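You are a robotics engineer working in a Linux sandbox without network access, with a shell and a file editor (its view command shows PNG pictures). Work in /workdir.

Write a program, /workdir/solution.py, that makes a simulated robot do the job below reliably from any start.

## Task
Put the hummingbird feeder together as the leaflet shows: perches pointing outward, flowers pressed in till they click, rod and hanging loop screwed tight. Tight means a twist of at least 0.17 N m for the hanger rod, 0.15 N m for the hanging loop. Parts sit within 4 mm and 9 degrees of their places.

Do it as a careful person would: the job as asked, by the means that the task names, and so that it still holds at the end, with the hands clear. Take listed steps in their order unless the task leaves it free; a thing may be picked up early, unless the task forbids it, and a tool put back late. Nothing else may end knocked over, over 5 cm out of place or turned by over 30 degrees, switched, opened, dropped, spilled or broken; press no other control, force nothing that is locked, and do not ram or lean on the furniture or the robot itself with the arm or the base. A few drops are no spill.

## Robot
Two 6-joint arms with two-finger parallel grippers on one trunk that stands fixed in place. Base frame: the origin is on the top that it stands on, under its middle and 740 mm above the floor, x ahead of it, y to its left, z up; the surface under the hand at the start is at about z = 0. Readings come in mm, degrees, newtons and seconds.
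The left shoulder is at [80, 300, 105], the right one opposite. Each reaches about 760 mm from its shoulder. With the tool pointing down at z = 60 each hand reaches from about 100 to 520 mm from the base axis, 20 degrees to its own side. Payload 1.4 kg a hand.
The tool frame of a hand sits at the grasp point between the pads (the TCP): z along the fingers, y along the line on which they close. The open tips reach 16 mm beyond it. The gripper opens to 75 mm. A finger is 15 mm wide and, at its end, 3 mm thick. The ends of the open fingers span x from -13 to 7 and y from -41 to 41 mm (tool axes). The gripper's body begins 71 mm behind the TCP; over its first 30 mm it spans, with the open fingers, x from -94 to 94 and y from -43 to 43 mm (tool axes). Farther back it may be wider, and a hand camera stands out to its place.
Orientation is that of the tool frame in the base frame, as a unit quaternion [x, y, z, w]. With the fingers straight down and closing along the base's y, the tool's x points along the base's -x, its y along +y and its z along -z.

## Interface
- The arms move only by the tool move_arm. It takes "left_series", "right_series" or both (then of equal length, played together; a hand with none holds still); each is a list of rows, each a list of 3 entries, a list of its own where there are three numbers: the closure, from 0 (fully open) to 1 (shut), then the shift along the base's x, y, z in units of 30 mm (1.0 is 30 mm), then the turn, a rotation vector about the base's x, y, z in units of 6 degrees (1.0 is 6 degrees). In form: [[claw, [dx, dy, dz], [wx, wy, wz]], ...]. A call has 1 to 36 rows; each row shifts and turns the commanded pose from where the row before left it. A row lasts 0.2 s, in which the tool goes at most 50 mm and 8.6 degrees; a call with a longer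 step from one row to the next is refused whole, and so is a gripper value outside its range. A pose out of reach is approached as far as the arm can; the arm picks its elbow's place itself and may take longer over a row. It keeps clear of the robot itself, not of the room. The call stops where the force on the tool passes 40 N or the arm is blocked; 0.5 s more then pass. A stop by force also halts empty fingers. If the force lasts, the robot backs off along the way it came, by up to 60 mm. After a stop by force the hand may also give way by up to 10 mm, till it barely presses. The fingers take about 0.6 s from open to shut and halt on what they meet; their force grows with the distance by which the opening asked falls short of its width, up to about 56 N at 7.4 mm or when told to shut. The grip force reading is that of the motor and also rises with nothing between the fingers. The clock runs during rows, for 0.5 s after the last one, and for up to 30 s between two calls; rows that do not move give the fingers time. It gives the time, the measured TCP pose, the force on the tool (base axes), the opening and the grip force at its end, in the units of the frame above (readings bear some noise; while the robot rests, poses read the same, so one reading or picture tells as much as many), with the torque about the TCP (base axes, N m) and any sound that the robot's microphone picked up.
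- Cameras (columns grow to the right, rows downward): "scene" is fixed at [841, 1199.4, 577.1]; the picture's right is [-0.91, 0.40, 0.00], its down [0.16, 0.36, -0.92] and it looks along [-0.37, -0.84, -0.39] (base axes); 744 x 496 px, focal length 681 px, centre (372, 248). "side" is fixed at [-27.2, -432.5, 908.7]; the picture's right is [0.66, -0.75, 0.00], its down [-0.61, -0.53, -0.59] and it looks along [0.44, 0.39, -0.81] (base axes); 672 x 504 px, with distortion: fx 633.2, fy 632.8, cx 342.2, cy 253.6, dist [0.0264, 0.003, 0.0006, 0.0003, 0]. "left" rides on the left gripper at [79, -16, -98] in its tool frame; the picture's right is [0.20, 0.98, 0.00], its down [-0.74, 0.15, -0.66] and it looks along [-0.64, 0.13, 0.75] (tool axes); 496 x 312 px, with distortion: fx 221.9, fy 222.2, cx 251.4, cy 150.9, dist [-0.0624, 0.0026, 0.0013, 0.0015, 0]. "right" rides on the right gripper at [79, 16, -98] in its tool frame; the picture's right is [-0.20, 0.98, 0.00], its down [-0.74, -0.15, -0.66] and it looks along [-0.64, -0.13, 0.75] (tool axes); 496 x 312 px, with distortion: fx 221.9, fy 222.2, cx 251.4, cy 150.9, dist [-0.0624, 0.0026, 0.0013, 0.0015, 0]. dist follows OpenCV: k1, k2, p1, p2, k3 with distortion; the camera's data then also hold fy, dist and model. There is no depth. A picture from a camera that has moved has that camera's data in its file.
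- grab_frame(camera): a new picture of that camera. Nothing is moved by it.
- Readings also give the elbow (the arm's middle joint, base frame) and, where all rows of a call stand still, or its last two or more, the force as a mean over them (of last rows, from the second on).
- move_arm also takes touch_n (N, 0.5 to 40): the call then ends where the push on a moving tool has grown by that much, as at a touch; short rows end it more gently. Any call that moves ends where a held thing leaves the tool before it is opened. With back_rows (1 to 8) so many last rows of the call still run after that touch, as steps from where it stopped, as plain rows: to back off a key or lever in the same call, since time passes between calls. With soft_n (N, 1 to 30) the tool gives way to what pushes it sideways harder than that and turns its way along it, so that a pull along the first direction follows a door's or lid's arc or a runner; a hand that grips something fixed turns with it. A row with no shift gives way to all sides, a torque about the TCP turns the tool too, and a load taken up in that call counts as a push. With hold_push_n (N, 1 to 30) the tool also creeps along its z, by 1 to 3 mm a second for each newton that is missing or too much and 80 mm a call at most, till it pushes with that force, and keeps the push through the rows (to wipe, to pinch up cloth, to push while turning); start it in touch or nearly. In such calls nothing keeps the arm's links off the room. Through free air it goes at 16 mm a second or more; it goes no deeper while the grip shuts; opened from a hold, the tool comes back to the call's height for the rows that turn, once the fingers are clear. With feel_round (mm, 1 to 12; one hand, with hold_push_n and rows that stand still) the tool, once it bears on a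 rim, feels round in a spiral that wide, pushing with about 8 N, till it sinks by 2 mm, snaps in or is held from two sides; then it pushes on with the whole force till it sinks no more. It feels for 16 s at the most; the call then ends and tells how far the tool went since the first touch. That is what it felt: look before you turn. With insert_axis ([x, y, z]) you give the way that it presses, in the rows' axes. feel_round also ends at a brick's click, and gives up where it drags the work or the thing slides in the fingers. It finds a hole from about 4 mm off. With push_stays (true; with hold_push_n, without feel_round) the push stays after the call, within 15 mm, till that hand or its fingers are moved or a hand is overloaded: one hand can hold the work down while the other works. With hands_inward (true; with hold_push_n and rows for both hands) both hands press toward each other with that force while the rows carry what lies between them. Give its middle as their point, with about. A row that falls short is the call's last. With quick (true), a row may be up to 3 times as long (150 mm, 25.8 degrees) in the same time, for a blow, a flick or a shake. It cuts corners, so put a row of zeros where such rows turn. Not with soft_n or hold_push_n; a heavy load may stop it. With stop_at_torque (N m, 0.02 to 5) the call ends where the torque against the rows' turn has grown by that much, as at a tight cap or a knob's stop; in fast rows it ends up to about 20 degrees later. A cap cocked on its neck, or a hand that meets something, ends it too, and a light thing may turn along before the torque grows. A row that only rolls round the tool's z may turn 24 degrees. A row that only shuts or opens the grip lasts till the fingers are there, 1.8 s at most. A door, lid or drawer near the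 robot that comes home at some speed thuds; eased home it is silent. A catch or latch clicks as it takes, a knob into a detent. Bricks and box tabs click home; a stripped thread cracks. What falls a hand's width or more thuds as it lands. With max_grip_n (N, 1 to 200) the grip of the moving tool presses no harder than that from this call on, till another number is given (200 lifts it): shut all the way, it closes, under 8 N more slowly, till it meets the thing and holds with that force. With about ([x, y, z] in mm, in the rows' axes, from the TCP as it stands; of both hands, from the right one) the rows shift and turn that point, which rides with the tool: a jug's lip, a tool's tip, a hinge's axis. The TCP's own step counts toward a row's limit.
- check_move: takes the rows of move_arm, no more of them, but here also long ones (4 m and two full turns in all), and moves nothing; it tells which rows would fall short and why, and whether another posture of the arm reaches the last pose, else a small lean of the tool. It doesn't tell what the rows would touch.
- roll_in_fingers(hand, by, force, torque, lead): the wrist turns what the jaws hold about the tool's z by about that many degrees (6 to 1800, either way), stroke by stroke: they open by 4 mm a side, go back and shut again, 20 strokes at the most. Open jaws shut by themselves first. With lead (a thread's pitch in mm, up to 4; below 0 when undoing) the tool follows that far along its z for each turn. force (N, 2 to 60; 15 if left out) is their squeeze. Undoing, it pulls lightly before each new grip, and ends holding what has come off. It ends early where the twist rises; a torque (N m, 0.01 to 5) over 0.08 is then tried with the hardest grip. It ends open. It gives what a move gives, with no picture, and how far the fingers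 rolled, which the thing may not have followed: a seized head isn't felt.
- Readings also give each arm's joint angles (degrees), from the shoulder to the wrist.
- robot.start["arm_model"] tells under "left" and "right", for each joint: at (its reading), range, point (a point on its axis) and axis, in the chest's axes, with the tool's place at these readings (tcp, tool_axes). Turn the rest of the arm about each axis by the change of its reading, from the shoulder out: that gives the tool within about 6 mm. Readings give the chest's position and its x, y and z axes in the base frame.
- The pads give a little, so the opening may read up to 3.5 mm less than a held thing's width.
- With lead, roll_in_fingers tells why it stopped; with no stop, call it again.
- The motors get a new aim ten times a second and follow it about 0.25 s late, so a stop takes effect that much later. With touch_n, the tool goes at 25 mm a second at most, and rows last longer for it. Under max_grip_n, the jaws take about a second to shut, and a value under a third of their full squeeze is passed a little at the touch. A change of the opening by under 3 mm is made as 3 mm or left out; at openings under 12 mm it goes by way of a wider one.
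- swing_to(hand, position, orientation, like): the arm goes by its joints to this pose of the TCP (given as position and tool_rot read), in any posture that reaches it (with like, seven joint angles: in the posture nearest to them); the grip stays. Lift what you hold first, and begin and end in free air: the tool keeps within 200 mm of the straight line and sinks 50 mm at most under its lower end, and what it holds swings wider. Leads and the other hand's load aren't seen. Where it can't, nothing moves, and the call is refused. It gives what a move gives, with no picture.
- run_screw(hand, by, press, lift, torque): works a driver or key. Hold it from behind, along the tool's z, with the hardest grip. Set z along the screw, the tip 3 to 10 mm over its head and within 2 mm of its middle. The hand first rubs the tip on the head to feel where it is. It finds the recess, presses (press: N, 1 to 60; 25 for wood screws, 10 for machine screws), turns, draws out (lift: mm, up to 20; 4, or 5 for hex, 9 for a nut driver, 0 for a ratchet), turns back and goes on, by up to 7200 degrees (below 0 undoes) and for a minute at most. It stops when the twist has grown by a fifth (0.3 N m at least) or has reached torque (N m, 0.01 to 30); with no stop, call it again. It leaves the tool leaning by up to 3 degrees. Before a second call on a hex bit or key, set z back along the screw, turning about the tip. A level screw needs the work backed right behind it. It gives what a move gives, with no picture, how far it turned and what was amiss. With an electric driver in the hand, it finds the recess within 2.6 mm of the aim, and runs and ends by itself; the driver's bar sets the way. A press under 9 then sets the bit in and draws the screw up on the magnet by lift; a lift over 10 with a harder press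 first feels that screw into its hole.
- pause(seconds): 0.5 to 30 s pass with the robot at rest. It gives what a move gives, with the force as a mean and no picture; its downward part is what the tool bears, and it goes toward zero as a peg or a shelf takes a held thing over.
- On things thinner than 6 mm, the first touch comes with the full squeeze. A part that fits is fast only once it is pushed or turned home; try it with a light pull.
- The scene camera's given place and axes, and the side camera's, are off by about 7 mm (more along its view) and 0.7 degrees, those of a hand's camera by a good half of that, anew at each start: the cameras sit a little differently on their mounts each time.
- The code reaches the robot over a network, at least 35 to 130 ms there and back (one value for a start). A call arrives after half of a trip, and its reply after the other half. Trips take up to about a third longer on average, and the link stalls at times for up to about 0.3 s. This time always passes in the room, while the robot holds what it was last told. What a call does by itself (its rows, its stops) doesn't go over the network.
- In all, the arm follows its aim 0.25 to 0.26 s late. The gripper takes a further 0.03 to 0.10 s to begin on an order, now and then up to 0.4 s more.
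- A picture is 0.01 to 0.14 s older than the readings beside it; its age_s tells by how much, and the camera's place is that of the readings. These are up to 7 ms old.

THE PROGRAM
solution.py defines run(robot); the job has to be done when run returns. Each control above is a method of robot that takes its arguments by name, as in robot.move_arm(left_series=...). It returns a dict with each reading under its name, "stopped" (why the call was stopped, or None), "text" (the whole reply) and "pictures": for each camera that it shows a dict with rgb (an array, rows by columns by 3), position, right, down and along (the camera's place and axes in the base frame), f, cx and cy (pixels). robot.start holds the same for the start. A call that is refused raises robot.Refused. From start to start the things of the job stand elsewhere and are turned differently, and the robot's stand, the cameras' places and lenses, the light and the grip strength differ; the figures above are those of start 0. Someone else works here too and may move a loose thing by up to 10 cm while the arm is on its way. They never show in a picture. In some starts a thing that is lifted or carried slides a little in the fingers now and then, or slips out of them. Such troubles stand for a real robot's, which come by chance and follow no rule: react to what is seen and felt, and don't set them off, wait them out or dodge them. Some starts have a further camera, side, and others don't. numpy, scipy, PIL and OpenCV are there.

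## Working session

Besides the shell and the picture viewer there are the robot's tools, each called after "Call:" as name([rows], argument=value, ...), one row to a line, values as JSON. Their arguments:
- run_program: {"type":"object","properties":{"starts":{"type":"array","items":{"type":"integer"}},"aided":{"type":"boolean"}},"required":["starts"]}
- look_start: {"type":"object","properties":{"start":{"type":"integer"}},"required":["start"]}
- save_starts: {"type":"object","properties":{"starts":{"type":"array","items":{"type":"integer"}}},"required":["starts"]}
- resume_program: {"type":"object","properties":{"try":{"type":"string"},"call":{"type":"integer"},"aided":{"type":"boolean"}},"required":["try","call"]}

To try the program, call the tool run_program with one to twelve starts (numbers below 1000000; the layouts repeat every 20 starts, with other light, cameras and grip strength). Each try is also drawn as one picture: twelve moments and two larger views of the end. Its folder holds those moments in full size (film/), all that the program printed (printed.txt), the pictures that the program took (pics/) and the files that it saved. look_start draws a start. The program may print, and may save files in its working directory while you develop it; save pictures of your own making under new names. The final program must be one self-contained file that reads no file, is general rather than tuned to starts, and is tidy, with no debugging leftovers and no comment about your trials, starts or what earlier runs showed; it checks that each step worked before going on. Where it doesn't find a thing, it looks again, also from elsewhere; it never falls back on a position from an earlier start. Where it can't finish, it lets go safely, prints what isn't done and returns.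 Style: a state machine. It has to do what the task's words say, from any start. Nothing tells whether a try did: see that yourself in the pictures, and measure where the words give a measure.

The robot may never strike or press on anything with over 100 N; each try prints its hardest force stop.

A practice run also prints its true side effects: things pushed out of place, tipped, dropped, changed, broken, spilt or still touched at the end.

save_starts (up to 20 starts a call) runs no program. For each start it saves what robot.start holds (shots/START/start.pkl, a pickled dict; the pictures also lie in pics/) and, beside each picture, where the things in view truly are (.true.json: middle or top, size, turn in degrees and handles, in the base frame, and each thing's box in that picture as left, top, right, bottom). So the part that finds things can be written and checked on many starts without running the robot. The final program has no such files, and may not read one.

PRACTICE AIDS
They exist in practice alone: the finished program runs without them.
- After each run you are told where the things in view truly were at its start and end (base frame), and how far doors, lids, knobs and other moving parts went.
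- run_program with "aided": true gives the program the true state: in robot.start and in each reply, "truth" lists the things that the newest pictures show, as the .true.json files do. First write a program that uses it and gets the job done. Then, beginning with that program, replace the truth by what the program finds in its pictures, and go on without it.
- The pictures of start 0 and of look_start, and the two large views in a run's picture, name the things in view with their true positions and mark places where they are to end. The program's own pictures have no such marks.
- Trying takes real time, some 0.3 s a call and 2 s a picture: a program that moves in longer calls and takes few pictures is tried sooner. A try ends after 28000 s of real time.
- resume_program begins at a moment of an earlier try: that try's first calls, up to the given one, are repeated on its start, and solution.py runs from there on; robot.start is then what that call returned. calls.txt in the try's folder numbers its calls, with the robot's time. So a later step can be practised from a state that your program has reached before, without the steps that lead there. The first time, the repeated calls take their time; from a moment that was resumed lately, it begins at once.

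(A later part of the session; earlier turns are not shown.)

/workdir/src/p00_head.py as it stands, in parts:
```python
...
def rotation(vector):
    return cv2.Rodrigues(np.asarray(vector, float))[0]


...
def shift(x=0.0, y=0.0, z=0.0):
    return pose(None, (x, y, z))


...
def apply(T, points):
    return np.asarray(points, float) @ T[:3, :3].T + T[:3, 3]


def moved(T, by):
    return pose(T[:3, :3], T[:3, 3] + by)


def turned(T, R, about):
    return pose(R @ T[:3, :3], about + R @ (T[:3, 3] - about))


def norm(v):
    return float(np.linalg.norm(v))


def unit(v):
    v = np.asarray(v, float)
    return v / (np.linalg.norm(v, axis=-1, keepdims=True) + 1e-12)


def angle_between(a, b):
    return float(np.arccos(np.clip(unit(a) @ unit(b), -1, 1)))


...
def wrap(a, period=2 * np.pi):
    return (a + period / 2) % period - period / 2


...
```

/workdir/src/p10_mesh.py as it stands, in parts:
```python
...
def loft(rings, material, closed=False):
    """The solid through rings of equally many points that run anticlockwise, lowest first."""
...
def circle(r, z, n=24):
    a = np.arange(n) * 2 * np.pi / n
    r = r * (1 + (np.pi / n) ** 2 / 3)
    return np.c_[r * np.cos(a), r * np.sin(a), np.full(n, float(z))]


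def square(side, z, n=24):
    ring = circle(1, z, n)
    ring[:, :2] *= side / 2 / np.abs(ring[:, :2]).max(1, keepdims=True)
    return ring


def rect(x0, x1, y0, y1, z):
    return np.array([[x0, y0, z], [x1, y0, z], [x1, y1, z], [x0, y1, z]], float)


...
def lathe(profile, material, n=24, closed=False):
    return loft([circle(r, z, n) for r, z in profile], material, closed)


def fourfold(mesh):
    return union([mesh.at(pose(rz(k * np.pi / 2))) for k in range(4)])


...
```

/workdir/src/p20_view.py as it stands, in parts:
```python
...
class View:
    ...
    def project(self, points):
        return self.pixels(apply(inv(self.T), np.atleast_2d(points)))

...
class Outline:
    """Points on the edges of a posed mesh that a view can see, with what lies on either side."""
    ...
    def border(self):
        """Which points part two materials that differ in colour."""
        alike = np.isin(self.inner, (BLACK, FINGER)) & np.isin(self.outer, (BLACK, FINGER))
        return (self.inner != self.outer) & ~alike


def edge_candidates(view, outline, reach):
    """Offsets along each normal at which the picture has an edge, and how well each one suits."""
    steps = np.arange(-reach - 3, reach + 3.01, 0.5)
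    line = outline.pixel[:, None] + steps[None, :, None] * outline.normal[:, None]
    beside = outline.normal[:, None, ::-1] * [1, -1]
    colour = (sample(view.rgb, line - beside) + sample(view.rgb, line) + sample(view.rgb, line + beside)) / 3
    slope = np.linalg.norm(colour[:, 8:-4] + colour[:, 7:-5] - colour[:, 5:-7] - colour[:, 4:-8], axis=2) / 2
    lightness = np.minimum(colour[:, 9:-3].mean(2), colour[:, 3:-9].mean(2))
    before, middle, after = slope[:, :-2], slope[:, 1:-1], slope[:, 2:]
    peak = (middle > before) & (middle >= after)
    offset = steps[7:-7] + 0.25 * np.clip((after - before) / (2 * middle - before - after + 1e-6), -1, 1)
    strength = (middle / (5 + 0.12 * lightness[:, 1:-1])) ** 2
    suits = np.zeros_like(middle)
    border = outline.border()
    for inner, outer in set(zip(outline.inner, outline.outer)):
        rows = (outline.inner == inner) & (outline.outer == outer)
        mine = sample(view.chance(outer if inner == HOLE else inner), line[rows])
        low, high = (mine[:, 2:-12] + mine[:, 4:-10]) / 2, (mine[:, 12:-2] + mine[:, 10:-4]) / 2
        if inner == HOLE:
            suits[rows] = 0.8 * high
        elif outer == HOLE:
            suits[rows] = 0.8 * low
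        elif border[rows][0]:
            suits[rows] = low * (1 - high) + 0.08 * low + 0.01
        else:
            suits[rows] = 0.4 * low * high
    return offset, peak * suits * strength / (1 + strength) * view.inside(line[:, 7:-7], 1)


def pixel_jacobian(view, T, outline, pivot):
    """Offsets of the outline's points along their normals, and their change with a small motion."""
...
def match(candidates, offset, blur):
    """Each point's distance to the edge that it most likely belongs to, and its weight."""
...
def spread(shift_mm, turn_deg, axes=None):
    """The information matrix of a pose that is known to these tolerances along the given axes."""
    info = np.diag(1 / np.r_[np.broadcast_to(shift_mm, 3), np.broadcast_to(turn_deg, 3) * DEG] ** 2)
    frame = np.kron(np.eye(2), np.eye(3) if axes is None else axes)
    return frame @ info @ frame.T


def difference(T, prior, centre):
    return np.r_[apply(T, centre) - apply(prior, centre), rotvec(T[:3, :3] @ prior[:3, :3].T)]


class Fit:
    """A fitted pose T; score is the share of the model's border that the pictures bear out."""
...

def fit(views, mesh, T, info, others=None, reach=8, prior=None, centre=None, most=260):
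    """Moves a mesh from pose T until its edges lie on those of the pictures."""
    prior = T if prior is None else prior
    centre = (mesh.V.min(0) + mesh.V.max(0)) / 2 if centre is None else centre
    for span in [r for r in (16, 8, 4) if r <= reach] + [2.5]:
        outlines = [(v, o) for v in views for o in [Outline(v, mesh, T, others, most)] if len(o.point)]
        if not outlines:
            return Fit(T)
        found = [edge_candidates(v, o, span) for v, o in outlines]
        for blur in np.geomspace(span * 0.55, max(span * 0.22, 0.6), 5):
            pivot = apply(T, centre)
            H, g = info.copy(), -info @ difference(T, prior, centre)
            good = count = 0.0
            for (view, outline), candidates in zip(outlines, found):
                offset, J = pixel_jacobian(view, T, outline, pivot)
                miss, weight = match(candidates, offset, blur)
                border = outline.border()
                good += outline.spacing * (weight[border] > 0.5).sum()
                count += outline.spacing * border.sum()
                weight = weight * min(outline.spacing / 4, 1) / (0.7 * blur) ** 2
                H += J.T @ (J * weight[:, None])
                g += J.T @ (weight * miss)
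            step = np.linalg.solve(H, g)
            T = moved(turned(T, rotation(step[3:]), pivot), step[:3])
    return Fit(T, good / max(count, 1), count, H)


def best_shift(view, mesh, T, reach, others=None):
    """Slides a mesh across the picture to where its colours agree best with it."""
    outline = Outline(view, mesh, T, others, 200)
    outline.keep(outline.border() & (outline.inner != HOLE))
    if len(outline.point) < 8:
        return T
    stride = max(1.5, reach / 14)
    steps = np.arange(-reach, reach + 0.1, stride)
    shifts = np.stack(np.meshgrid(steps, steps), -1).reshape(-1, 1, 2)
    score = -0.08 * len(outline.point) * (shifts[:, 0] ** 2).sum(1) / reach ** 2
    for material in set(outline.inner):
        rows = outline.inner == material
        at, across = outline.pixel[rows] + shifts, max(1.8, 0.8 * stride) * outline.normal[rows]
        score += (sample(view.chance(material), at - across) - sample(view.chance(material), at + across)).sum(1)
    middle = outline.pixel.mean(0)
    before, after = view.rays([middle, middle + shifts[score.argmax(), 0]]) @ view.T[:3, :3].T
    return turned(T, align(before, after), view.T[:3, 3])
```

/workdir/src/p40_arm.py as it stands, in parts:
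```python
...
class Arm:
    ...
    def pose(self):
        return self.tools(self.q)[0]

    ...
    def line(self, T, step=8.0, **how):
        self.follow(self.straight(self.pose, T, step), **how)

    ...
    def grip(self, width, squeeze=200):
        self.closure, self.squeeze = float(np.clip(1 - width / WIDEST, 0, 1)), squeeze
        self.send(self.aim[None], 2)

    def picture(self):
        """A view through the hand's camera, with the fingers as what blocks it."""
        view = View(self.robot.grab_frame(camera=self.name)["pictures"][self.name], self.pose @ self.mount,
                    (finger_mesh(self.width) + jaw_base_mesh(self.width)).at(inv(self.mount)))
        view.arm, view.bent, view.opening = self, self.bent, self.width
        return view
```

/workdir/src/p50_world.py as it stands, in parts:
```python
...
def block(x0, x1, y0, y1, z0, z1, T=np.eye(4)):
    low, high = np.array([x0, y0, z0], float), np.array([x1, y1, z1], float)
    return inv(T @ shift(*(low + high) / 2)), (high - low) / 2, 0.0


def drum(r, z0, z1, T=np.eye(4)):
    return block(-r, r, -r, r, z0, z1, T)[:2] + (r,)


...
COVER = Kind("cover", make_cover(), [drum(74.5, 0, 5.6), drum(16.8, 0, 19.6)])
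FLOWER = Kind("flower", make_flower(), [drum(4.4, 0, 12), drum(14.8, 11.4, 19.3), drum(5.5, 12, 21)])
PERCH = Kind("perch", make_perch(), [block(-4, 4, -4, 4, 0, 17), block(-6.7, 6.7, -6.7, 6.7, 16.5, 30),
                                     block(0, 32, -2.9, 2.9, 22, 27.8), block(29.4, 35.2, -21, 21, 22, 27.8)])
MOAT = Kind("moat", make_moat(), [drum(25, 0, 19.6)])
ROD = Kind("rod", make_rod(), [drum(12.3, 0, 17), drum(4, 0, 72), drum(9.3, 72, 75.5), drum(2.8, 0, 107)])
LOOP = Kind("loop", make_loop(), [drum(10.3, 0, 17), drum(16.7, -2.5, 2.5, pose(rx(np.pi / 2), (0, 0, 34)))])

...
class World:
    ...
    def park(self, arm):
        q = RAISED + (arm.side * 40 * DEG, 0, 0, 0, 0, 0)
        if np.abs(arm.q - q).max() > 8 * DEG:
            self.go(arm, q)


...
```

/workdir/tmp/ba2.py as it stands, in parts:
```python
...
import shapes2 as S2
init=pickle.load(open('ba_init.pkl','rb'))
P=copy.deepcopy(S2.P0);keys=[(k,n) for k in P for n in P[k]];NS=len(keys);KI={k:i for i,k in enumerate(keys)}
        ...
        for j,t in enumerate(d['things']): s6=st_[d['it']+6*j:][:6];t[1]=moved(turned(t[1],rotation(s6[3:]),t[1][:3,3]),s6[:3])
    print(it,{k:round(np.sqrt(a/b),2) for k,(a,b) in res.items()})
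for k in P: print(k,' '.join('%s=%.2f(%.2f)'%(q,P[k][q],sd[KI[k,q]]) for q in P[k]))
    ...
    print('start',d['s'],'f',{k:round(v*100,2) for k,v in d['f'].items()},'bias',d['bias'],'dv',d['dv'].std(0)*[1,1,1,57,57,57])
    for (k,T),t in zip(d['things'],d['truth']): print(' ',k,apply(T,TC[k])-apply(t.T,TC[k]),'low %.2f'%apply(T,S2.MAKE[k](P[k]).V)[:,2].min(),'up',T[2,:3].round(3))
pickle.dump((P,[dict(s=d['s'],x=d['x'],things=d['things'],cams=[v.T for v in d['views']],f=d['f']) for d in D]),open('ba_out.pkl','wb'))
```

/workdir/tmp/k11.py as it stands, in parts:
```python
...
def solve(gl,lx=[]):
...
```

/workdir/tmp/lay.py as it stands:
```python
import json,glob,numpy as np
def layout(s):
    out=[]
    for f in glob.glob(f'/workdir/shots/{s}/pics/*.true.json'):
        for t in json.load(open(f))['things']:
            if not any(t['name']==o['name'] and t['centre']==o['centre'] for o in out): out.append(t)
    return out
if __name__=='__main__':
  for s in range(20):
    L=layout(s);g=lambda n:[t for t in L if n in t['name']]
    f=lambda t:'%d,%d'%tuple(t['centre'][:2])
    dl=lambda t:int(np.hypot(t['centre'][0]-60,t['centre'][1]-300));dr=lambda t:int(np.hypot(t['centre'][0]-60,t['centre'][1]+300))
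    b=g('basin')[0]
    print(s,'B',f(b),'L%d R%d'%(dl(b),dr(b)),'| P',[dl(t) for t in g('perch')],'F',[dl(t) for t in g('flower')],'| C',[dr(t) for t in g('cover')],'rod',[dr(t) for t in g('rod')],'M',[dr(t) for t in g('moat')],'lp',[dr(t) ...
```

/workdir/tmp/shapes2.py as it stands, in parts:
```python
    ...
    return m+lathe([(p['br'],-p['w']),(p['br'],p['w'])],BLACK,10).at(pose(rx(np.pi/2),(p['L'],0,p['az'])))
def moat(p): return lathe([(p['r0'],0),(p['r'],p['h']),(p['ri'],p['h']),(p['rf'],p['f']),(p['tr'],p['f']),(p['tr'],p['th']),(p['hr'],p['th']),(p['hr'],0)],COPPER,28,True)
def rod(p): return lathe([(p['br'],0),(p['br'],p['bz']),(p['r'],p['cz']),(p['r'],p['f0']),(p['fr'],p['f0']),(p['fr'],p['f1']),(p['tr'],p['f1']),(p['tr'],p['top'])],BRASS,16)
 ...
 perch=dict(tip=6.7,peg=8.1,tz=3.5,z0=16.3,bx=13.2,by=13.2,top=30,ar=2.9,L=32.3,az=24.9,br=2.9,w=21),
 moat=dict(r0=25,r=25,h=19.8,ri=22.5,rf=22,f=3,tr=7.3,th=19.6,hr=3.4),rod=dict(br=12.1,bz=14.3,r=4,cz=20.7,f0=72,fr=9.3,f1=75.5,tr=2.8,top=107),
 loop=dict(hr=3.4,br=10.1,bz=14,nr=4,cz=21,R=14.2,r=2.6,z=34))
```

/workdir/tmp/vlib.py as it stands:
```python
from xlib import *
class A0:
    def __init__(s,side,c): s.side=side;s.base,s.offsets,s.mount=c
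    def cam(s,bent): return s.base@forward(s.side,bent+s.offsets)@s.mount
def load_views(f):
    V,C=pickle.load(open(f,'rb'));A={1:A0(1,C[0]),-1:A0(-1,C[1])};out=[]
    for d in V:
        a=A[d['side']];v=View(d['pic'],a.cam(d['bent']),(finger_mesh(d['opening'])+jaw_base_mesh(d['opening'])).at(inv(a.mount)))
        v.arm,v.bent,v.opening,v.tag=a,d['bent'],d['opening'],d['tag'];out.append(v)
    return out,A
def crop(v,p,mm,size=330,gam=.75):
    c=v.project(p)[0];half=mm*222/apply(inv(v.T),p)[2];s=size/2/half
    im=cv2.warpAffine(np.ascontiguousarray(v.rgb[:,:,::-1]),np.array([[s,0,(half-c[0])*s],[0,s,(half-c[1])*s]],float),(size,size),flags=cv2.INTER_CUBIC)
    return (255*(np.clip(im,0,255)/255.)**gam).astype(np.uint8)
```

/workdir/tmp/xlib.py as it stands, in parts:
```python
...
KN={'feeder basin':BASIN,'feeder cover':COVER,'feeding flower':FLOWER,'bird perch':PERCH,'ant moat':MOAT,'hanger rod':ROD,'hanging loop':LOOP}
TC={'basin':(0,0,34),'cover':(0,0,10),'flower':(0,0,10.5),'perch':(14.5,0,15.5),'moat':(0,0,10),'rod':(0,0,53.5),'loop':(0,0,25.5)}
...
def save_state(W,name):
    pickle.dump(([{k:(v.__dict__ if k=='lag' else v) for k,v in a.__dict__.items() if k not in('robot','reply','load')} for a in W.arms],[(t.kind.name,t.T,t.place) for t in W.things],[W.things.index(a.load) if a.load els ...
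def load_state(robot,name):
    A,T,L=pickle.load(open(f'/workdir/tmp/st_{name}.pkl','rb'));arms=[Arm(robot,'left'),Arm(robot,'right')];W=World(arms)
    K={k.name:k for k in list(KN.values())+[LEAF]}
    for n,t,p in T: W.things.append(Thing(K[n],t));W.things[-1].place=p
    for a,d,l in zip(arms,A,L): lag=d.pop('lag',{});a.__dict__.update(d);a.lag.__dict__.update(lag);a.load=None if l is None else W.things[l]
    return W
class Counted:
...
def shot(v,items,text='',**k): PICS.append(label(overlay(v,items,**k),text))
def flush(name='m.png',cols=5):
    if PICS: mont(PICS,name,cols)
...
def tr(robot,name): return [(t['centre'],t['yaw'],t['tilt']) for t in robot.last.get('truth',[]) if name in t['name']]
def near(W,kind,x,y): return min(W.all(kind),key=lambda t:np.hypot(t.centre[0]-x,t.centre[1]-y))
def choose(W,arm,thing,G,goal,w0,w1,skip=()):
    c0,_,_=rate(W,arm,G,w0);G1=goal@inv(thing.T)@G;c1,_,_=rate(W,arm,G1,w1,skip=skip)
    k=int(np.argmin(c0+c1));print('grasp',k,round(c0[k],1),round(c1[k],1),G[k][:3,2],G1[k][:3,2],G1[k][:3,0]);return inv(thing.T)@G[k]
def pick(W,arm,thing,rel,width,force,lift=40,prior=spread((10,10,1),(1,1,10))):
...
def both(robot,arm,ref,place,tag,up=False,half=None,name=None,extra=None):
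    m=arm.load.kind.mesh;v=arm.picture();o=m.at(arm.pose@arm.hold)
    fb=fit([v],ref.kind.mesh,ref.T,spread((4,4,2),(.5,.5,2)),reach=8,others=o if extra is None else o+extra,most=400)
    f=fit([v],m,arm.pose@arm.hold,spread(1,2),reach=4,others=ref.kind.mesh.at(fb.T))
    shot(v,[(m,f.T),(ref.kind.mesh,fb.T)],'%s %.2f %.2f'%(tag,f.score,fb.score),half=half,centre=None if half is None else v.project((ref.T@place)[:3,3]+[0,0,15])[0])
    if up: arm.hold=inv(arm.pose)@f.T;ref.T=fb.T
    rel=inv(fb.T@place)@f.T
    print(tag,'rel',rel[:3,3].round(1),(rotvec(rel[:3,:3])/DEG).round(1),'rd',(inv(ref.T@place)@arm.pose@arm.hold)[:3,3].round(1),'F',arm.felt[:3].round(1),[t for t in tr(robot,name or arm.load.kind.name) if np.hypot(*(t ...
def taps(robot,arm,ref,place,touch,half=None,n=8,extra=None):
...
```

View /workdir/tmp/o.png

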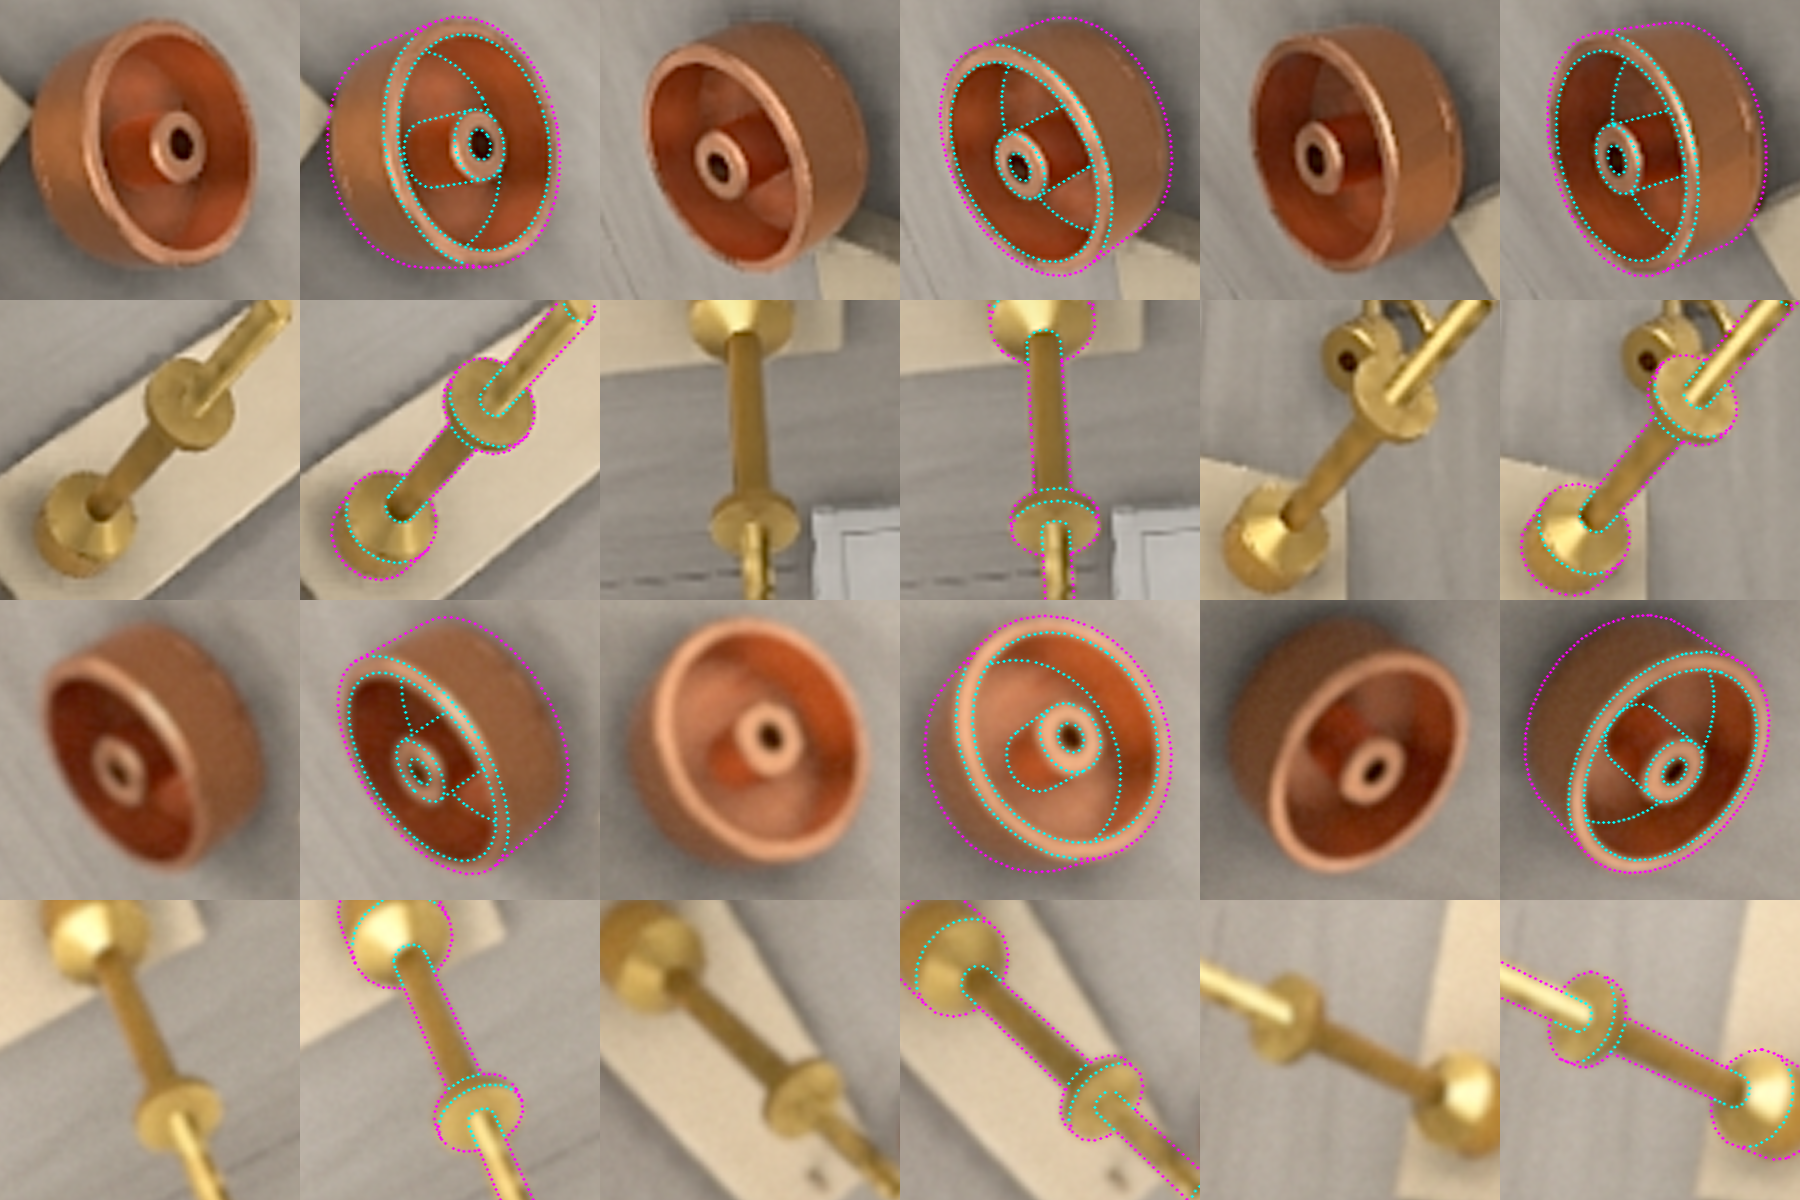

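```bash
cd /workdir/tmp && python - <<'EOF'
import re
s=open('shapes2.py').read()
s=s.replace("lathe([(p['r0'],0),(p['r'],p['h']),(p['ri']","lathe([(p['r0'],0),(p['r'],p['zb']),(p['r'],p['h']),(p['ri']").replace("moat=dict(r0=25,","moat=dict(r0=22.5,zb=2.5,")
s=s.replace("loop=dict(hr=3.4,br=10.1,bz=14,nr=4,cz=21,R=14.2,r=2.6,z=34)","loop=dict(hr=3.2,br=10,bz=14,nr=3.5,cz=20,R=14.3,r=2.6,z=33.7)")
open('shapes2.py','w').write(s)
s=open('ba2.py').read()
s=s.replace("init=pickle","""import dev
_src=open('/workdir/src/p20_view.py').read();_src=_src[_src.index('def edge_candidates'):_src.index('def pixel_jacobian')]
LAM=float(os.environ.get('LAM',.3));MATS=eval(os.environ.get('MATS','(BRASS,COPPER)'))
_src=_src.replace("    slope = np","""+'"""'+"""    shiny = np.isin(outline.inner, MATS) & outline.border()
    grey = colour[shiny].mean(2, keepdims=True)
    level = grey.mean(1, keepdims=True)
    colour[shiny] = (colour[shiny] + 8) / (grey + 8) * (level + LAM * (grey - level))
    slope = np"""+'"""'+""")
exec(_src)
init=pickle""",1)
s=s.replace("    print(it,","    if it==8: print(it,").replace("round(np.sqrt(a/b),2)","(round(float(np.sqrt(a/b)),2),int(b))").replace("    for (k,T),t in zip(d['things'],d['truth']): print","    for (k,T),t in zip(d['things'],d['truth']):\n      if k in('loop','moat'): print")
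open('ba2.py','w').write(s)
EOF
(OMP_NUM_THREADS=1 LAM=0.0 python ba2.py > b0.txt & OMP_NUM_THREADS=1 LAM=0.35 python ba2.py > b1.txt; wait); cat b0.txt b1.txt | grep -v "^perch\|^flower\|^cover"
```

```text
8 {'basin': (0.36, 17454), 'cover': (0.3, 8404), 'flower': (0.37, 8022), 'perch': (0.31, 8813), 'moat': (0.52, 3248), 'rod': (0.38, 4033), 'loop': (0.56, 5111)}
basin r0=51.86(0.29) r1=63.98(0.07) z1=6.96(0.13) z2=28.79(0.13) ro=71.22(0.03) h=33.77(0.10) ri=63.32(0.02) rf=63.46(0.03) zf=7.62(0.11) lw=17.84(0.03) lx=94.76(0.03) lz0=7.76(0.11) lz=25.60(0.10) sx=86.09(0.03) s=8.61(0.03) pw=14.03(0.03) pc=50.27(0.12) pt=14.36(0.06) pz=50.51(0.11) sr=3.61(0.02) top=67.18(0.11)
moat r0=22.50(1.50) zb=1.91(0.23) r=25.20(0.06) h=19.88(0.20) ri=21.64(0.04) rf=21.88(0.07) f=4.15(0.24) tr=7.14(0.03) th=19.86(0.21) hr=3.01(0.06)
rod br=12.22(0.03) bz=14.18(0.09) r=3.77(0.02) cz=20.55(0.13) f0=71.47(0.09) fr=8.99(0.03) f1=74.56(0.09) tr=2.81(0.02) top=106.14(0.11)
loop hr=3.15(0.07) br=8.63(0.03) bz=12.72(0.06) nr=2.90(0.19) cz=18.12(0.14) R=13.52(0.01) r=1.92(0.03) z=31.68(0.05)
start 0 f {1: np.float64(0.06), -1: np.float64(-0.05)} bias {1: array([-0.15, -0.14,  0.01,  0.19,  0.  ,  0.  ,  0.  ]), -1: array([-0.07, -0.16,  0.  ,  0.24, -0.77, -0.35,  1.45])} dv [0.28 0.29 0.31 0.08 0.1  0.08]
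  moat [-0.05 -0.29  0.05] low 0.31 up [-0.16  0.22  0.96]
  loop [ 1.96  0.77 -1.89] low -0.38 up [ 0.17  0.97 -0.19]
start 3 f {1: np.float64(-0.05), -1: np.float64(-0.34)} bias {1: array([-0.13, -0.06,  0.01,  0.19,  0.  , -0.47,  0.35]), -1: array([-0.17, -0.25,  0.11, -0.06, -0.64, -0.72,  1.77])} dv [0.3  0.33 0.28 0.09 0.09 0.08]
  moat [ 0.4  -0.61 -0.02] low -0.03 up [-0.  0.  1.]
  loop [-1.52 -1.42 -0.8 ] low 0.82 up [ 0.15  0.97 -0.19]
8 {'basin': (0.36, 17591), 'cover': (0.3, 8401), 'flower': (0.37, 8019), 'perch': (0.31, 8825), 'moat': (0.44, 3456), 'rod': (0.32, 4156), 'loop': (0.51, 5634)}
basin r0=49.26(0.37) r1=64.18(0.06) z1=7.24(0.13) z2=28.80(0.13) ro=71.22(0.03) h=33.71(0.10) ri=63.32(0.02) rf=63.47(0.03) zf=7.53(0.11) lw=17.84(0.03) lx=94.76(0.03) lz0=7.68(0.11) lz=25.53(0.10) sx=86.09(0.03) s=8.61(0.03) pw=14.02(0.03) pc=50.55(0.91) pt=13.52(1.02) pz=51.19(0.28) sr=3.02(0.02) top=66.91(0.11)
moat r0=23.10(0.42) zb=1.74(0.22) r=25.17(0.05) h=19.86(0.20) ri=21.66(0.04) rf=21.90(0.07) f=3.96(0.24) tr=7.12(0.03) th=19.73(0.21) hr=3.02(0.06)
rod br=12.19(0.03) bz=14.17(0.09) r=3.83(0.02) cz=20.58(0.13) f0=71.44(0.09) fr=8.97(0.03) f1=74.52(0.09) tr=2.84(0.01) top=105.99(0.11)
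loop hr=3.09(0.07) br=9.38(0.03) bz=13.22(0.05) nr=3.08(0.21) cz=19.40(0.14) R=13.65(0.01) r=2.13(0.03) z=32.07(0.04)
start 0 f {1: np.float64(0.06), -1: np.float64(-0.02)} bias {1: array([-0.15, -0.15,  0.01,  0.19,  0.  ,  0.  ,  0.  ]), -1: array([-0.07, -0.17,  0.  ,  0.23, -1.  , -0.16,  0.63])} dv [0.26 0.27 0.27 0.08 0.09 0.08]
  moat [-0.12 -0.28  0.09] low 0.25 up [-0.15  0.23  0.96]
  loop [ 1.55  0.44 -1.67] low -0.47 up [ 0.16  0.97 -0.2 ]
start 3 f {1: np.float64(-0.04), -1: np.float64(-0.33)} bias {1: array([-0.13, -0.06,  0.01,  0.19,  0.  , -0.24,  0.06]), -1: array([-0.17, -0.25,  0.11, -0.06, -0.74, -0.49,  0.72])} dv [0.28 0.32 0.27 0.09 0.1  0.08]
  moat [ 0.36 -0.68 -0.03] low -0.04 up [-0. -0.  1.]
  loop [-1.31 -0.99 -0.76] low 0.44 up [ 0.15  0.97 -0.2 ]
```

```bash
cd /workdir && cat > src/p15_parts.py <<'EOF'
# ---------------------------------------------------------------- the parts (mm, each standing on z = 0)
SOCKET_R, SOCKET_Z, PORT_R, RIM_Z = 86.1, 25.9, 50.1, 34.1


def make_basin():
    bowl = lathe([(56, 0), (64, 7.4), (71.1, 29), (71.1, RIM_Z), (63.3, RIM_Z), (63.5, 7.8)], GREEN, 40)
    socket = [rect(SOCKET_R - 4.3, SOCKET_R + 4.3, -4.3, 4.3, z) for z in (SOCKET_Z, 10)]
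    lug = loft([rect(64, 94.7, -8.85, 8.85, z) for z in (8, SOCKET_Z)] + socket, GREEN)
    return bowl + fourfold(lug) + box(-7, 7, -7, 7, 2, 51.6, GREEN) + lathe([(2.85, 50), (2.85, 66.5), (2, 67.3)], BRASS, 12)


def make_cover():
    rings = [circle(74.5, 0, 40), circle(74.5, 5.7, 40), circle(16.8, 5.7, 40), circle(16.8, 19.4, 40), square(14.7, 19.4, 40), square(14.7, 0, 40)]
    return loft(rings, RED, True) + fourfold(lathe([(4.8, 5.2), (4.8, 5.73)], HOLE, 12).at(shift(PORT_R)))


def make_flower():
    a = np.arange(40) * 9 * DEG
    off = wrap(a, 72 * DEG)
    r = 8.26 * np.cos(off) + np.sqrt(8.0 ** 2 - (8.26 * np.sin(off)) ** 2)
    petals = loft([np.c_[r * np.cos(a), r * np.sin(a), 0 * a + z] for z in (11.9, 20.3)], YELLOW)
    return petals + lathe([(2.8, 0), (4, 3.5), (4, 13)], YELLOW, 12) + lathe([(5.7, 19), (5.7, 20.7)], ORANGE, 12)


def make_perch():
    peg = loft([rect(-s, s, -s, s, z) for s, z in ((2.7, 0), (4.0, 3.2), (4.0, 18))], BLACK)
    arm = lathe([(2.85, 0), (2.85, 32)], BLACK, 10).at(pose(ry(np.pi / 2), (0, 0, 25.9)))
    bar = lathe([(2.85, -21), (2.85, 21)], BLACK, 10).at(pose(rx(np.pi / 2), (32, 0, 25.9)))
    return peg + box(-6.55, 6.55, -6.65, 6.65, 17.3, 30.5, BLACK) + arm + bar


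def make_moat():
    return lathe([(22.7, 0), (24.7, 1.8), (24.7, 19.6), (21.7, 19.6), (21.9, 3.5), (7.1, 3.5), (7.1, 19.5), (3.1, 19.5), (3.1, 0)], COPPER, 28, True)


def make_rod():
    return lathe([(12.1, 0), (12.1, 14.4), (3.75, 20.8), (3.75, 71.6), (8.85, 71.6), (8.85, 74.7), (2.75, 74.7), (2.75, 106.2)], BRASS, 16)


def make_loop():
    a = np.arange(8) * np.pi / 4
    ring = lathe(list(zip(13.65 + 2.55 * np.cos(a), 2.55 * np.sin(a))), BRASS, 16, True).at(pose(rx(np.pi / 2), (0, 0, 32.4)))
    return lathe([(3.1, 10), (3.1, 0), (9.85, 0), (9.85, 13.6), (3.4, 19.8)], BRASS, 16) + ring


EOF
python - <<'EOF'
s=open('src/p20_view.py').read()
s=s.replace("""    slope = np.linalg""","""    shiny = (outline.inner == BRASS) & outline.border()
    grey = colour[shiny].mean(2, keepdims=True)
    colour[shiny] = (colour[shiny] + 8) / (grey + 8) * (0.35 * grey + 0.65 * grey.mean(1, keepdims=True))
    slope = np.linalg""")
old=s[s.index("def fit(views"):s.index("def best_shift")]
new='''def fit(views, mesh, T, info, others=None, reach=8, prior=None, centre=None, most=260):
    """Moves a mesh from pose T until its edges lie on those of the pictures, which may look a little swollen or shrunk."""
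    prior = T if prior is None else prior
    centre = (mesh.V.min(0) + mesh.V.max(0)) / 2 if centre is None else centre
    swell = 0.0
    for span in [r for r in (16, 8, 4) if r <= reach] + [2.5]:
        outlines = [(v, o) for v in views for o in [Outline(v, mesh, T, others, most)] if len(o.point)]
        if not outlines:
            return Fit(T)
        found = [edge_candidates(v, o, span) for v, o in outlines]
        for blur in np.geomspace(span * 0.55, max(span * 0.22, 0.6), 5):
            pivot = apply(T, centre)
            H, g = np.pad(info, (0, 1)), np.r_[-info @ difference(T, prior, centre), -swell / 0.25 ** 2]
            H[6, 6] = 1 / 0.25 ** 2
            good = count = 0.0
            for (view, outline), candidates in zip(outlines, found):
                offset, J = pixel_jacobian(view, T, outline, pivot)
                border = outline.border()
                J = np.c_[J, outline.outer == NOTHING]
                miss, weight = match(candidates, offset + swell * J[:, 6], blur)
                good += outline.spacing * (weight[border] > 0.5).sum()
                count += outline.spacing * border.sum()
                weight = weight * min(outline.spacing / 4, 1) / (0.7 * blur) ** 2
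                H += J.T @ (J * weight[:, None])
                g += J.T @ (weight * miss)
            step = np.linalg.solve(H, g)
            T, swell = moved(turned(T, rotation(step[3:6]), pivot), step[:3]), swell + step[6]
    return Fit(T, good / max(count, 1), count, H[:6, :6] - np.outer(H[6, :6], H[6, :6]) / H[6, 6])


'''
s=s.replace(old,new);open('src/p20_view.py','w').write(s)
s=open('src/p50_world.py').read()
s=s.replace("drum(14.8, 11.4, 19.3), drum(5.5, 12, 21)","drum(15.5, 11.9, 20.5)").replace("block(-6.7, 6.7, -6.7, 6.7, 16.5, 30)","block(-6.6, 6.6, -6.6, 6.6, 17.3, 30.5)").replace("22, 27.8","23, 28.8").replace("drum(16.7, -2.5, 2.5, pose(rx(np.pi / 2), (0, 0, 34)))","drum(16.3, -2.6, 2.6, pose(rx(np.pi / 2), (0, 0, 32.4)))")
open('src/p50_world.py','w').write(s)
EOF
cd tmp && cat > ba4.py <<'EOF'
# single-view fit errors against the bundle
from vlib import *
P,D=pickle.load(open('ba_out.pkl','rb'));K={k.name:k for k in KN.values()};E={k:[] for k in K}
for d in D:
    views,A=load_views(f'/workdir/runs/021_start{d["s"]}/v.pkl')
    for v,C in zip(views,d['cams']): v.T=C
    for k,T in d['things']:
        for v in [v for v in views if v.tag==k and norm(v.project(apply(T,TC[k]))[0]-(250,85))<70]:
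            f=fit([v],K[k].mesh,T,spread(20,10),reach=4);e=difference(f.T,T,K[k].centre)
            ray=unit(apply(T,K[k].centre)-v.T[:3,3]);al=e[:3]@ray
            E[k].append([al,norm(e[:3]-al*ray),angle_between(f.T[:3,2],T[:3,2])/DEG,f.score])
for k,e in E.items(): print(k,len(e),np.mean(e,0),np.std(e,0))
EOF
python ba4.py
```

```text
basin 60 [0.44 0.23 0.14 0.85] [0.41 0.09 0.08 0.11]
cover 14 [0.25 0.1  0.07 0.97] [0.23 0.06 0.05 0.01]
flower 25 [0.94 0.12 1.13 0.88] [1.45 0.07 0.62 0.08]
perch 26 [0.05 0.1  0.56 0.91] [0.75 0.08 0.29 0.08]
moat 14 [0.04 0.39 1.2  0.9 ] [1.51 0.16 0.65 0.06]
rod 14 [1.65 0.15 0.31 0.96] [1.71 0.06 0.23 0.03]
loop 14 [0.18 0.67 0.91 0.89] [1.27 0.28 0.56 0.05]
```

```bash
cd /workdir && python -c "
import sys;sys.path.insert(0,'tmp')
from lay import layout
for t in layout(6): print(t['name'],t['centre'],t['yaw'],t['tilt'])
"; ls runs | tail -12; ls runs/019_start6 runs/020_start6; cat runs/020_start6/printed.txt | cut -c1-220 | head -50; ls runs/018_start6
```

```text
feeder basin [300.0, -100.0, 34.0] -179.0 0
feeder cover [298.0, -327.0, 10.0] 166.0 0
bird perch [161.0, 143.0, 6.0] -176.0 37
bird perch [290.0, 375.0, 6.0] 138.0 37
bird perch [488.0, 157.0, 6.0] 40.0 37
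bird perch [286.0, 261.0, 6.0] 100.0 37
ant moat [502.0, -250.0, 10.0] 60.0 0
feeding flower [485.0, 4.0, 11.0] 46.0 0
feeding flower [401.0, 48.0, 11.0] -66.0 0
feeding flower [497.0, 304.0, 11.0] -63.0 0
feeding flower [310.0, 87.0, 11.0] -53.0 0
hanger rod [470.0, -310.0, 66.0] -90.0 0
hanging loop [546.0, -397.0, 8.0] -120.0 101
leaflet [658.0, 2.0, 133.0] -89.0 0
016_start0
016_start35
016_start6
017_start6
018_start6
019_start6
020_start0
020_start12
020_start3
021_start0
021_start12
021_start3
runs/019_start6:
calls.txt
film
film.png
pics
printed.txt
solution.py
calls.txt
film
film.png
m.png
pics
printed.txt
solution.pyls: cannot access 'runs/020_start6': No such file or directory
cat: runs/020_start6/printed.txt: No such file or directory
```

```bash
cd /workdir && cat runs/019_start6/solution.py; cut -c1-200 runs/019_start6/printed.txt | head -50
```

```text
import sys;sys.path.insert(0,'/workdir/tmp')
from xlib import *
def run(robot):
    robot=Counted(robot)
    W=load_state(robot,'c1');L,R=W.arms;B=W.all(BASIN)[0];C=W.all(COVER)[0]
    F=near(W,FLOWER,310,87)
    place=min([Q@shift(PORT_R,0,5.6-11.4) for Q in QUARTERS],key=lambda p:-(C.T@p)[1,3])
    place=place@pose((C.T@place)[:3,:3].T@rz(-.3)@F.T[:3,:3])
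    G=np.array([F.T@pose(rz(k*36*DEG)@DOWNWARD,(0,0,12.5+14.5))@shift(1.) for k in range(10)])
    rel=choose(W,L,F,G,C.T@place,48,40,skip=(C,))
    pick(W,L,F,rel,48,30)
    W.go(L,moved(C.T@place,[0,0,24])@inv(L.hold));both(robot,L,C,place,'h',True,50,'flower')
    goal=taps(robot,L,C,place,11.4,50)
    print('calls',robot.n);save_state(W,'f1')
    for z in (4,0,-2):
        L.line(moved(goal,[0,0,z])@inv(L.hold),2.5,free=False);both(robot,L,C,place,'z%d'%z,half=50)
    for n in (5,10,15,20,25,30,35):
        L.line(moved(goal,[0,0,-1])@inv(L.hold),.7,push=np.r_[0,0,-n,0,0,0.]);both(robot,L,C,place,'n%d'%n,half=50)
        if L.sounds: print([k for k in L.reply if 'sound' in k],L.reply['text'][-300:]);break
    L.line(moved(goal,[0,0,0])@inv(L.hold),.7,push=FREE,free=False);both(robot,L,C,place,'off',half=50)
    L.line(moved(goal,[0,0,1])@inv(L.hold),.7,push=np.r_[0,0,2,0,0,0.]);both(robot,L,C,place,'pull',half=50)
    L.line(moved(goal,[0,0,0])@inv(L.hold),.7,push=FREE,free=False)
    L.grip(48);F.T=C.T@place;F.place=inv(B.T)@F.T;L.load=None;L.line(moved(L.pose,[0,0,50]))
    v=L.picture();f=fit([v],FLOWER.mesh,F.T,spread(2,2),reach=4);shot(v,[(FLOWER.mesh,f.T)]);print((inv(F.T)@f.T)[:3,3],tr(robot,'flower'))
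    W.park(L);print('calls',robot.n);save_state(W,'f2')
    flush()
grasp 3 0.2 1.3 [ 0.  0. -1.] [ 0. -0. -1.] [-0.79 -0.61  0.  ]
d [-2.71 -3.16  7.7   0.98  0.27 -0.17]
grip p [-1.7  -0.42 -2.22] r [ 0.22 -0.05  0.13] F [0.6 0.7 4.5] M [ 0.06 -0.02 -0.07] w 29.6  30.5
hold [ 0.7   0.29  0.69 -0.94  0.4  -1.43] [-0.09 -0.18 -1.73]
h rel [ 1.5  3.1 22.3] [ 1.3 -2.2 -0.1] rd [ 1.5  3.1 22.3] F [-2.6  3.5 -1.3] [([305.0, -47.0, 55.0], -70.0, 2)] 
0 rel [ 0.2  0.3 17.7] [ 0.8 -1.1 -0.3] rd [ 0.7 -0.1 17.5] F [ 2.7 -1.2 10.3] [([302.0, -47.0, 51.0], -70.0, 1)] 
1 rel [-1.  -0.7 18.5] [ 0.3 -0.8 -0.2] rd [-1.  -0.4 17.1] F [ 2.3 -1.  10.3] [([301.0, -46.0, 51.0], -70.0, 1)] 
2 rel [-1.4 -0.4 18.2] [ 1.3 -1.1 -0.2] rd [-1.2 -0.6 17. ] F [ 2.2 -0.6 10.1] [([301.0, -46.0, 51.0], -70.0, 1)] 
3 rel [ 0.3 -0.1 18.1] [ 0.4 -0.7 -0.2] rd [ 0.5  0.  17.3] F [ 2.5 -1.   8.3] [([302.0, -47.0, 51.0], -70.0, 1)] 
4 rel [-0.2  0.3 18.4] [ 1.1 -1.4 -0.9] rd [-0.3 -0.2 17.1] F [1.6 0.1 8.7] [([302.0, -46.0, 51.0], -70.0, 1)] 
5 rel [-0.9 -0.  18.3] [ 1.  -1.5  0.1] rd [-1.  -0.4 17. ] F [ 2.9 -1.2  9.9] [([301.0, -46.0, 51.0], -70.0, 2)] 
6 rel [ 0.4  0.9 17.8] [ 1.5 -1.7  0.2] rd [ 0.5  0.2 17. ] F [ 2.4 -1.3  9.9] [([302.0, -47.0, 51.0], -69.0, 2)] 
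7 rel [-0.   1.  17.6] [ 1.7 -1.6  0.7] rd [ 0.4 -0.4 17.1] F [0.9 0.2 8.8] [([302.0, -47.0, 51.0], -69.0, 2)] 
calls 34
z4 rel [-0.2  1.1 17.5] [ 2.1 -2.   0.9] rd [ 0.2 -0.2 16.8] F [ 1.3  0.  10. ] [([302.0, -47.0, 51.0], -69.0, 2)] 
z0 rel [ 0.1  1.1 17.7] [ 2.2 -2.8  0.4] rd [ 0.2 -0.5 16.7] F [ 1.3  0.1 11.3] [([302.0, -47.0, 51.0], -69.0, 3)] 
z-2 rel [ 0.1  0.9 17.8] [ 2.2 -3.1  0.3] rd [ 0.2 -0.4 16.7] F [ 1.4  0.5 12.8] [([302.0, -47.0, 51.0], -69.0, 3)] 
n5 rel [-0.1  1.1 17.4] [ 2.5 -3.1  0.9] rd [ 0.6 -0.4 16.8] F [-0.2  0.8 16.4] [([302.0, -47.0, 51.0], -69.0, 3)] 
n10 rel [-0.2  0.9 17.4] [ 2.4 -2.9  0.9] rd [ 0.9 -0.9 17.3] F [-1.1  1.8 21.3] [([302.0, -47.0, 51.0], -69.0, 3)] 
n15 rel [ 0.1  1.5 16.7] [ 1.  -0.9  3.4] rd [ 2.   0.1 13.6] F [-1.6  1.6 21.8] [([302.0, -48.0, 51.0], -65.0, 0)] 
n20 rel [0.7 1.2 8.3] [ 0.9 -1.  -0.8] rd [0.3 0.4 6.5] F [-1.2  1.  24.7] [([303.0, -48.0, 51.0], -65.0, 0)] 
n25 rel [0.7 1.2 8.3] [ 1.  -0.5 -2. ] rd [ 0.2 -0.5  3.1] F [-2.7  2.  26.9] [([303.0, -48.0, 51.0], -65.0, 1)] 
n30 rel [1.7 0.9 7.2] [ 1.8 -0.6 -1. ] rd [-0.3 -0.   3. ] F [-0.6  0.4 33.6] [([303.0, -48.0, 51.0], -65.0, 1)] 
Traceback (most recent call last):
  File "solution.py", line 18, in run
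    L.line(moved(goal,[0,0,-1])@inv(L.hold),.7,push=np.r_[0,0,-n,0,0,0.]);both(robot,L,C,place,'n%d'%n,half=50)
    ~~~~~~^^^^^^^^^^^^^^^^^^^^^^^^^^^^^^^^^^^^^^^^^^^^^^^^^^^^^^^^^^^^^^^
  File "/workdir/src/p40_arm.py", line 144, in line
    self.follow(self.straight(self.pose, T, step), **how)
    ~~~~~~~~~~~^^^^^^^^^^^^^^^^^^^^^^^^^^^^^^^^^^^^^^^^^^
  File "/workdir/src/p40_arm.py", line 131, in follow
    self.send(np.array(aims), still)
    ~~~~~~~~~^^^^^^^^^^^^^^^^^^^^^^^
  File "/workdir/src/p40_arm.py", line 115, in send
    raise Trouble(f"the {self.name} arm was stopped: {reply['stopped'] or short[0]}")
dev.Trouble: the left arm was stopped: stopped in row 5 (left hand): the arm was blocked; the commanded pose is now the measured one
```

```bash
cd /workdir && cat > solution.py <<'EOF'
import sys;sys.path.insert(0,'/workdir/tmp')
from xlib import *
def run(robot):
    robot=Counted(robot)
    W=load_state(robot,'c1');L,R=W.arms;B=W.all(BASIN)[0];C=W.all(COVER)[0]
    F=near(W,FLOWER,310,87)
    place=min([Q@shift(PORT_R,0,5.7-11.9) for Q in QUARTERS],key=lambda p:-(C.T@p)[1,3])
    place=place@pose((C.T@place)[:3,:3].T@rz(-.3)@F.T[:3,:3])
    G=np.array([F.T@pose(rz(k*36*DEG)@DOWNWARD,(0,0,13+14.5))@shift(1.) for k in range(10)])
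    rel=choose(W,L,F,G,C.T@place,48,40,skip=(C,))
    pick(W,L,F,rel,48,50)
    W.go(L,moved(C.T@place,[0,0,24])@inv(L.hold));both(robot,L,C,place,'h',True,50,'flower');print(C.T[:3,3],(C.T@place)[:3,3],tr(robot,'cover'))
    goal=taps(robot,L,C,place,11.9,50,n=5)
    print('calls',robot.n);save_state(W,'f1')
    for z in (4,0,-2):
        L.line(moved(goal,[0,0,z])@inv(L.hold),2.5,free=False);both(robot,L,C,place,'z%d'%z,half=50)
    for n in (4,8,12,16,20,24,28):
        L.line(moved(goal,[0,0,-1])@inv(L.hold),.7,push=np.r_[0,0,-n,0,0,0.]);both(robot,L,C,place,'n%d'%n,half=50)
        if L.sounds: print([k for k in L.reply if 'sound' in k],L.reply['text'][-300:]);break
    L.line(moved(goal,[0,0,0])@inv(L.hold),.7,push=FREE,free=False);both(robot,L,C,place,'off',half=50)
    L.line(moved(goal,[0,0,1])@inv(L.hold),.7,push=np.r_[0,0,2,0,0,0.]);both(robot,L,C,place,'pull',half=50)
    L.line(moved(goal,[0,0,0])@inv(L.hold),.7,push=FREE,free=False)
    L.grip(48);F.T=C.T@place;F.place=inv(B.T)@F.T;L.load=None;L.line(moved(L.pose,[0,0,50]))
    v=L.picture();f=fit([v],FLOWER.mesh,F.T,spread(2,2),reach=4);shot(v,[(FLOWER.mesh,f.T)]);print((inv(F.T)@f.T)[:3,3],tr(robot,'flower'))
    W.park(L);print('calls',robot.n);save_state(W,'f2')
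    flush()
EOF
```

```text
(no output)
```

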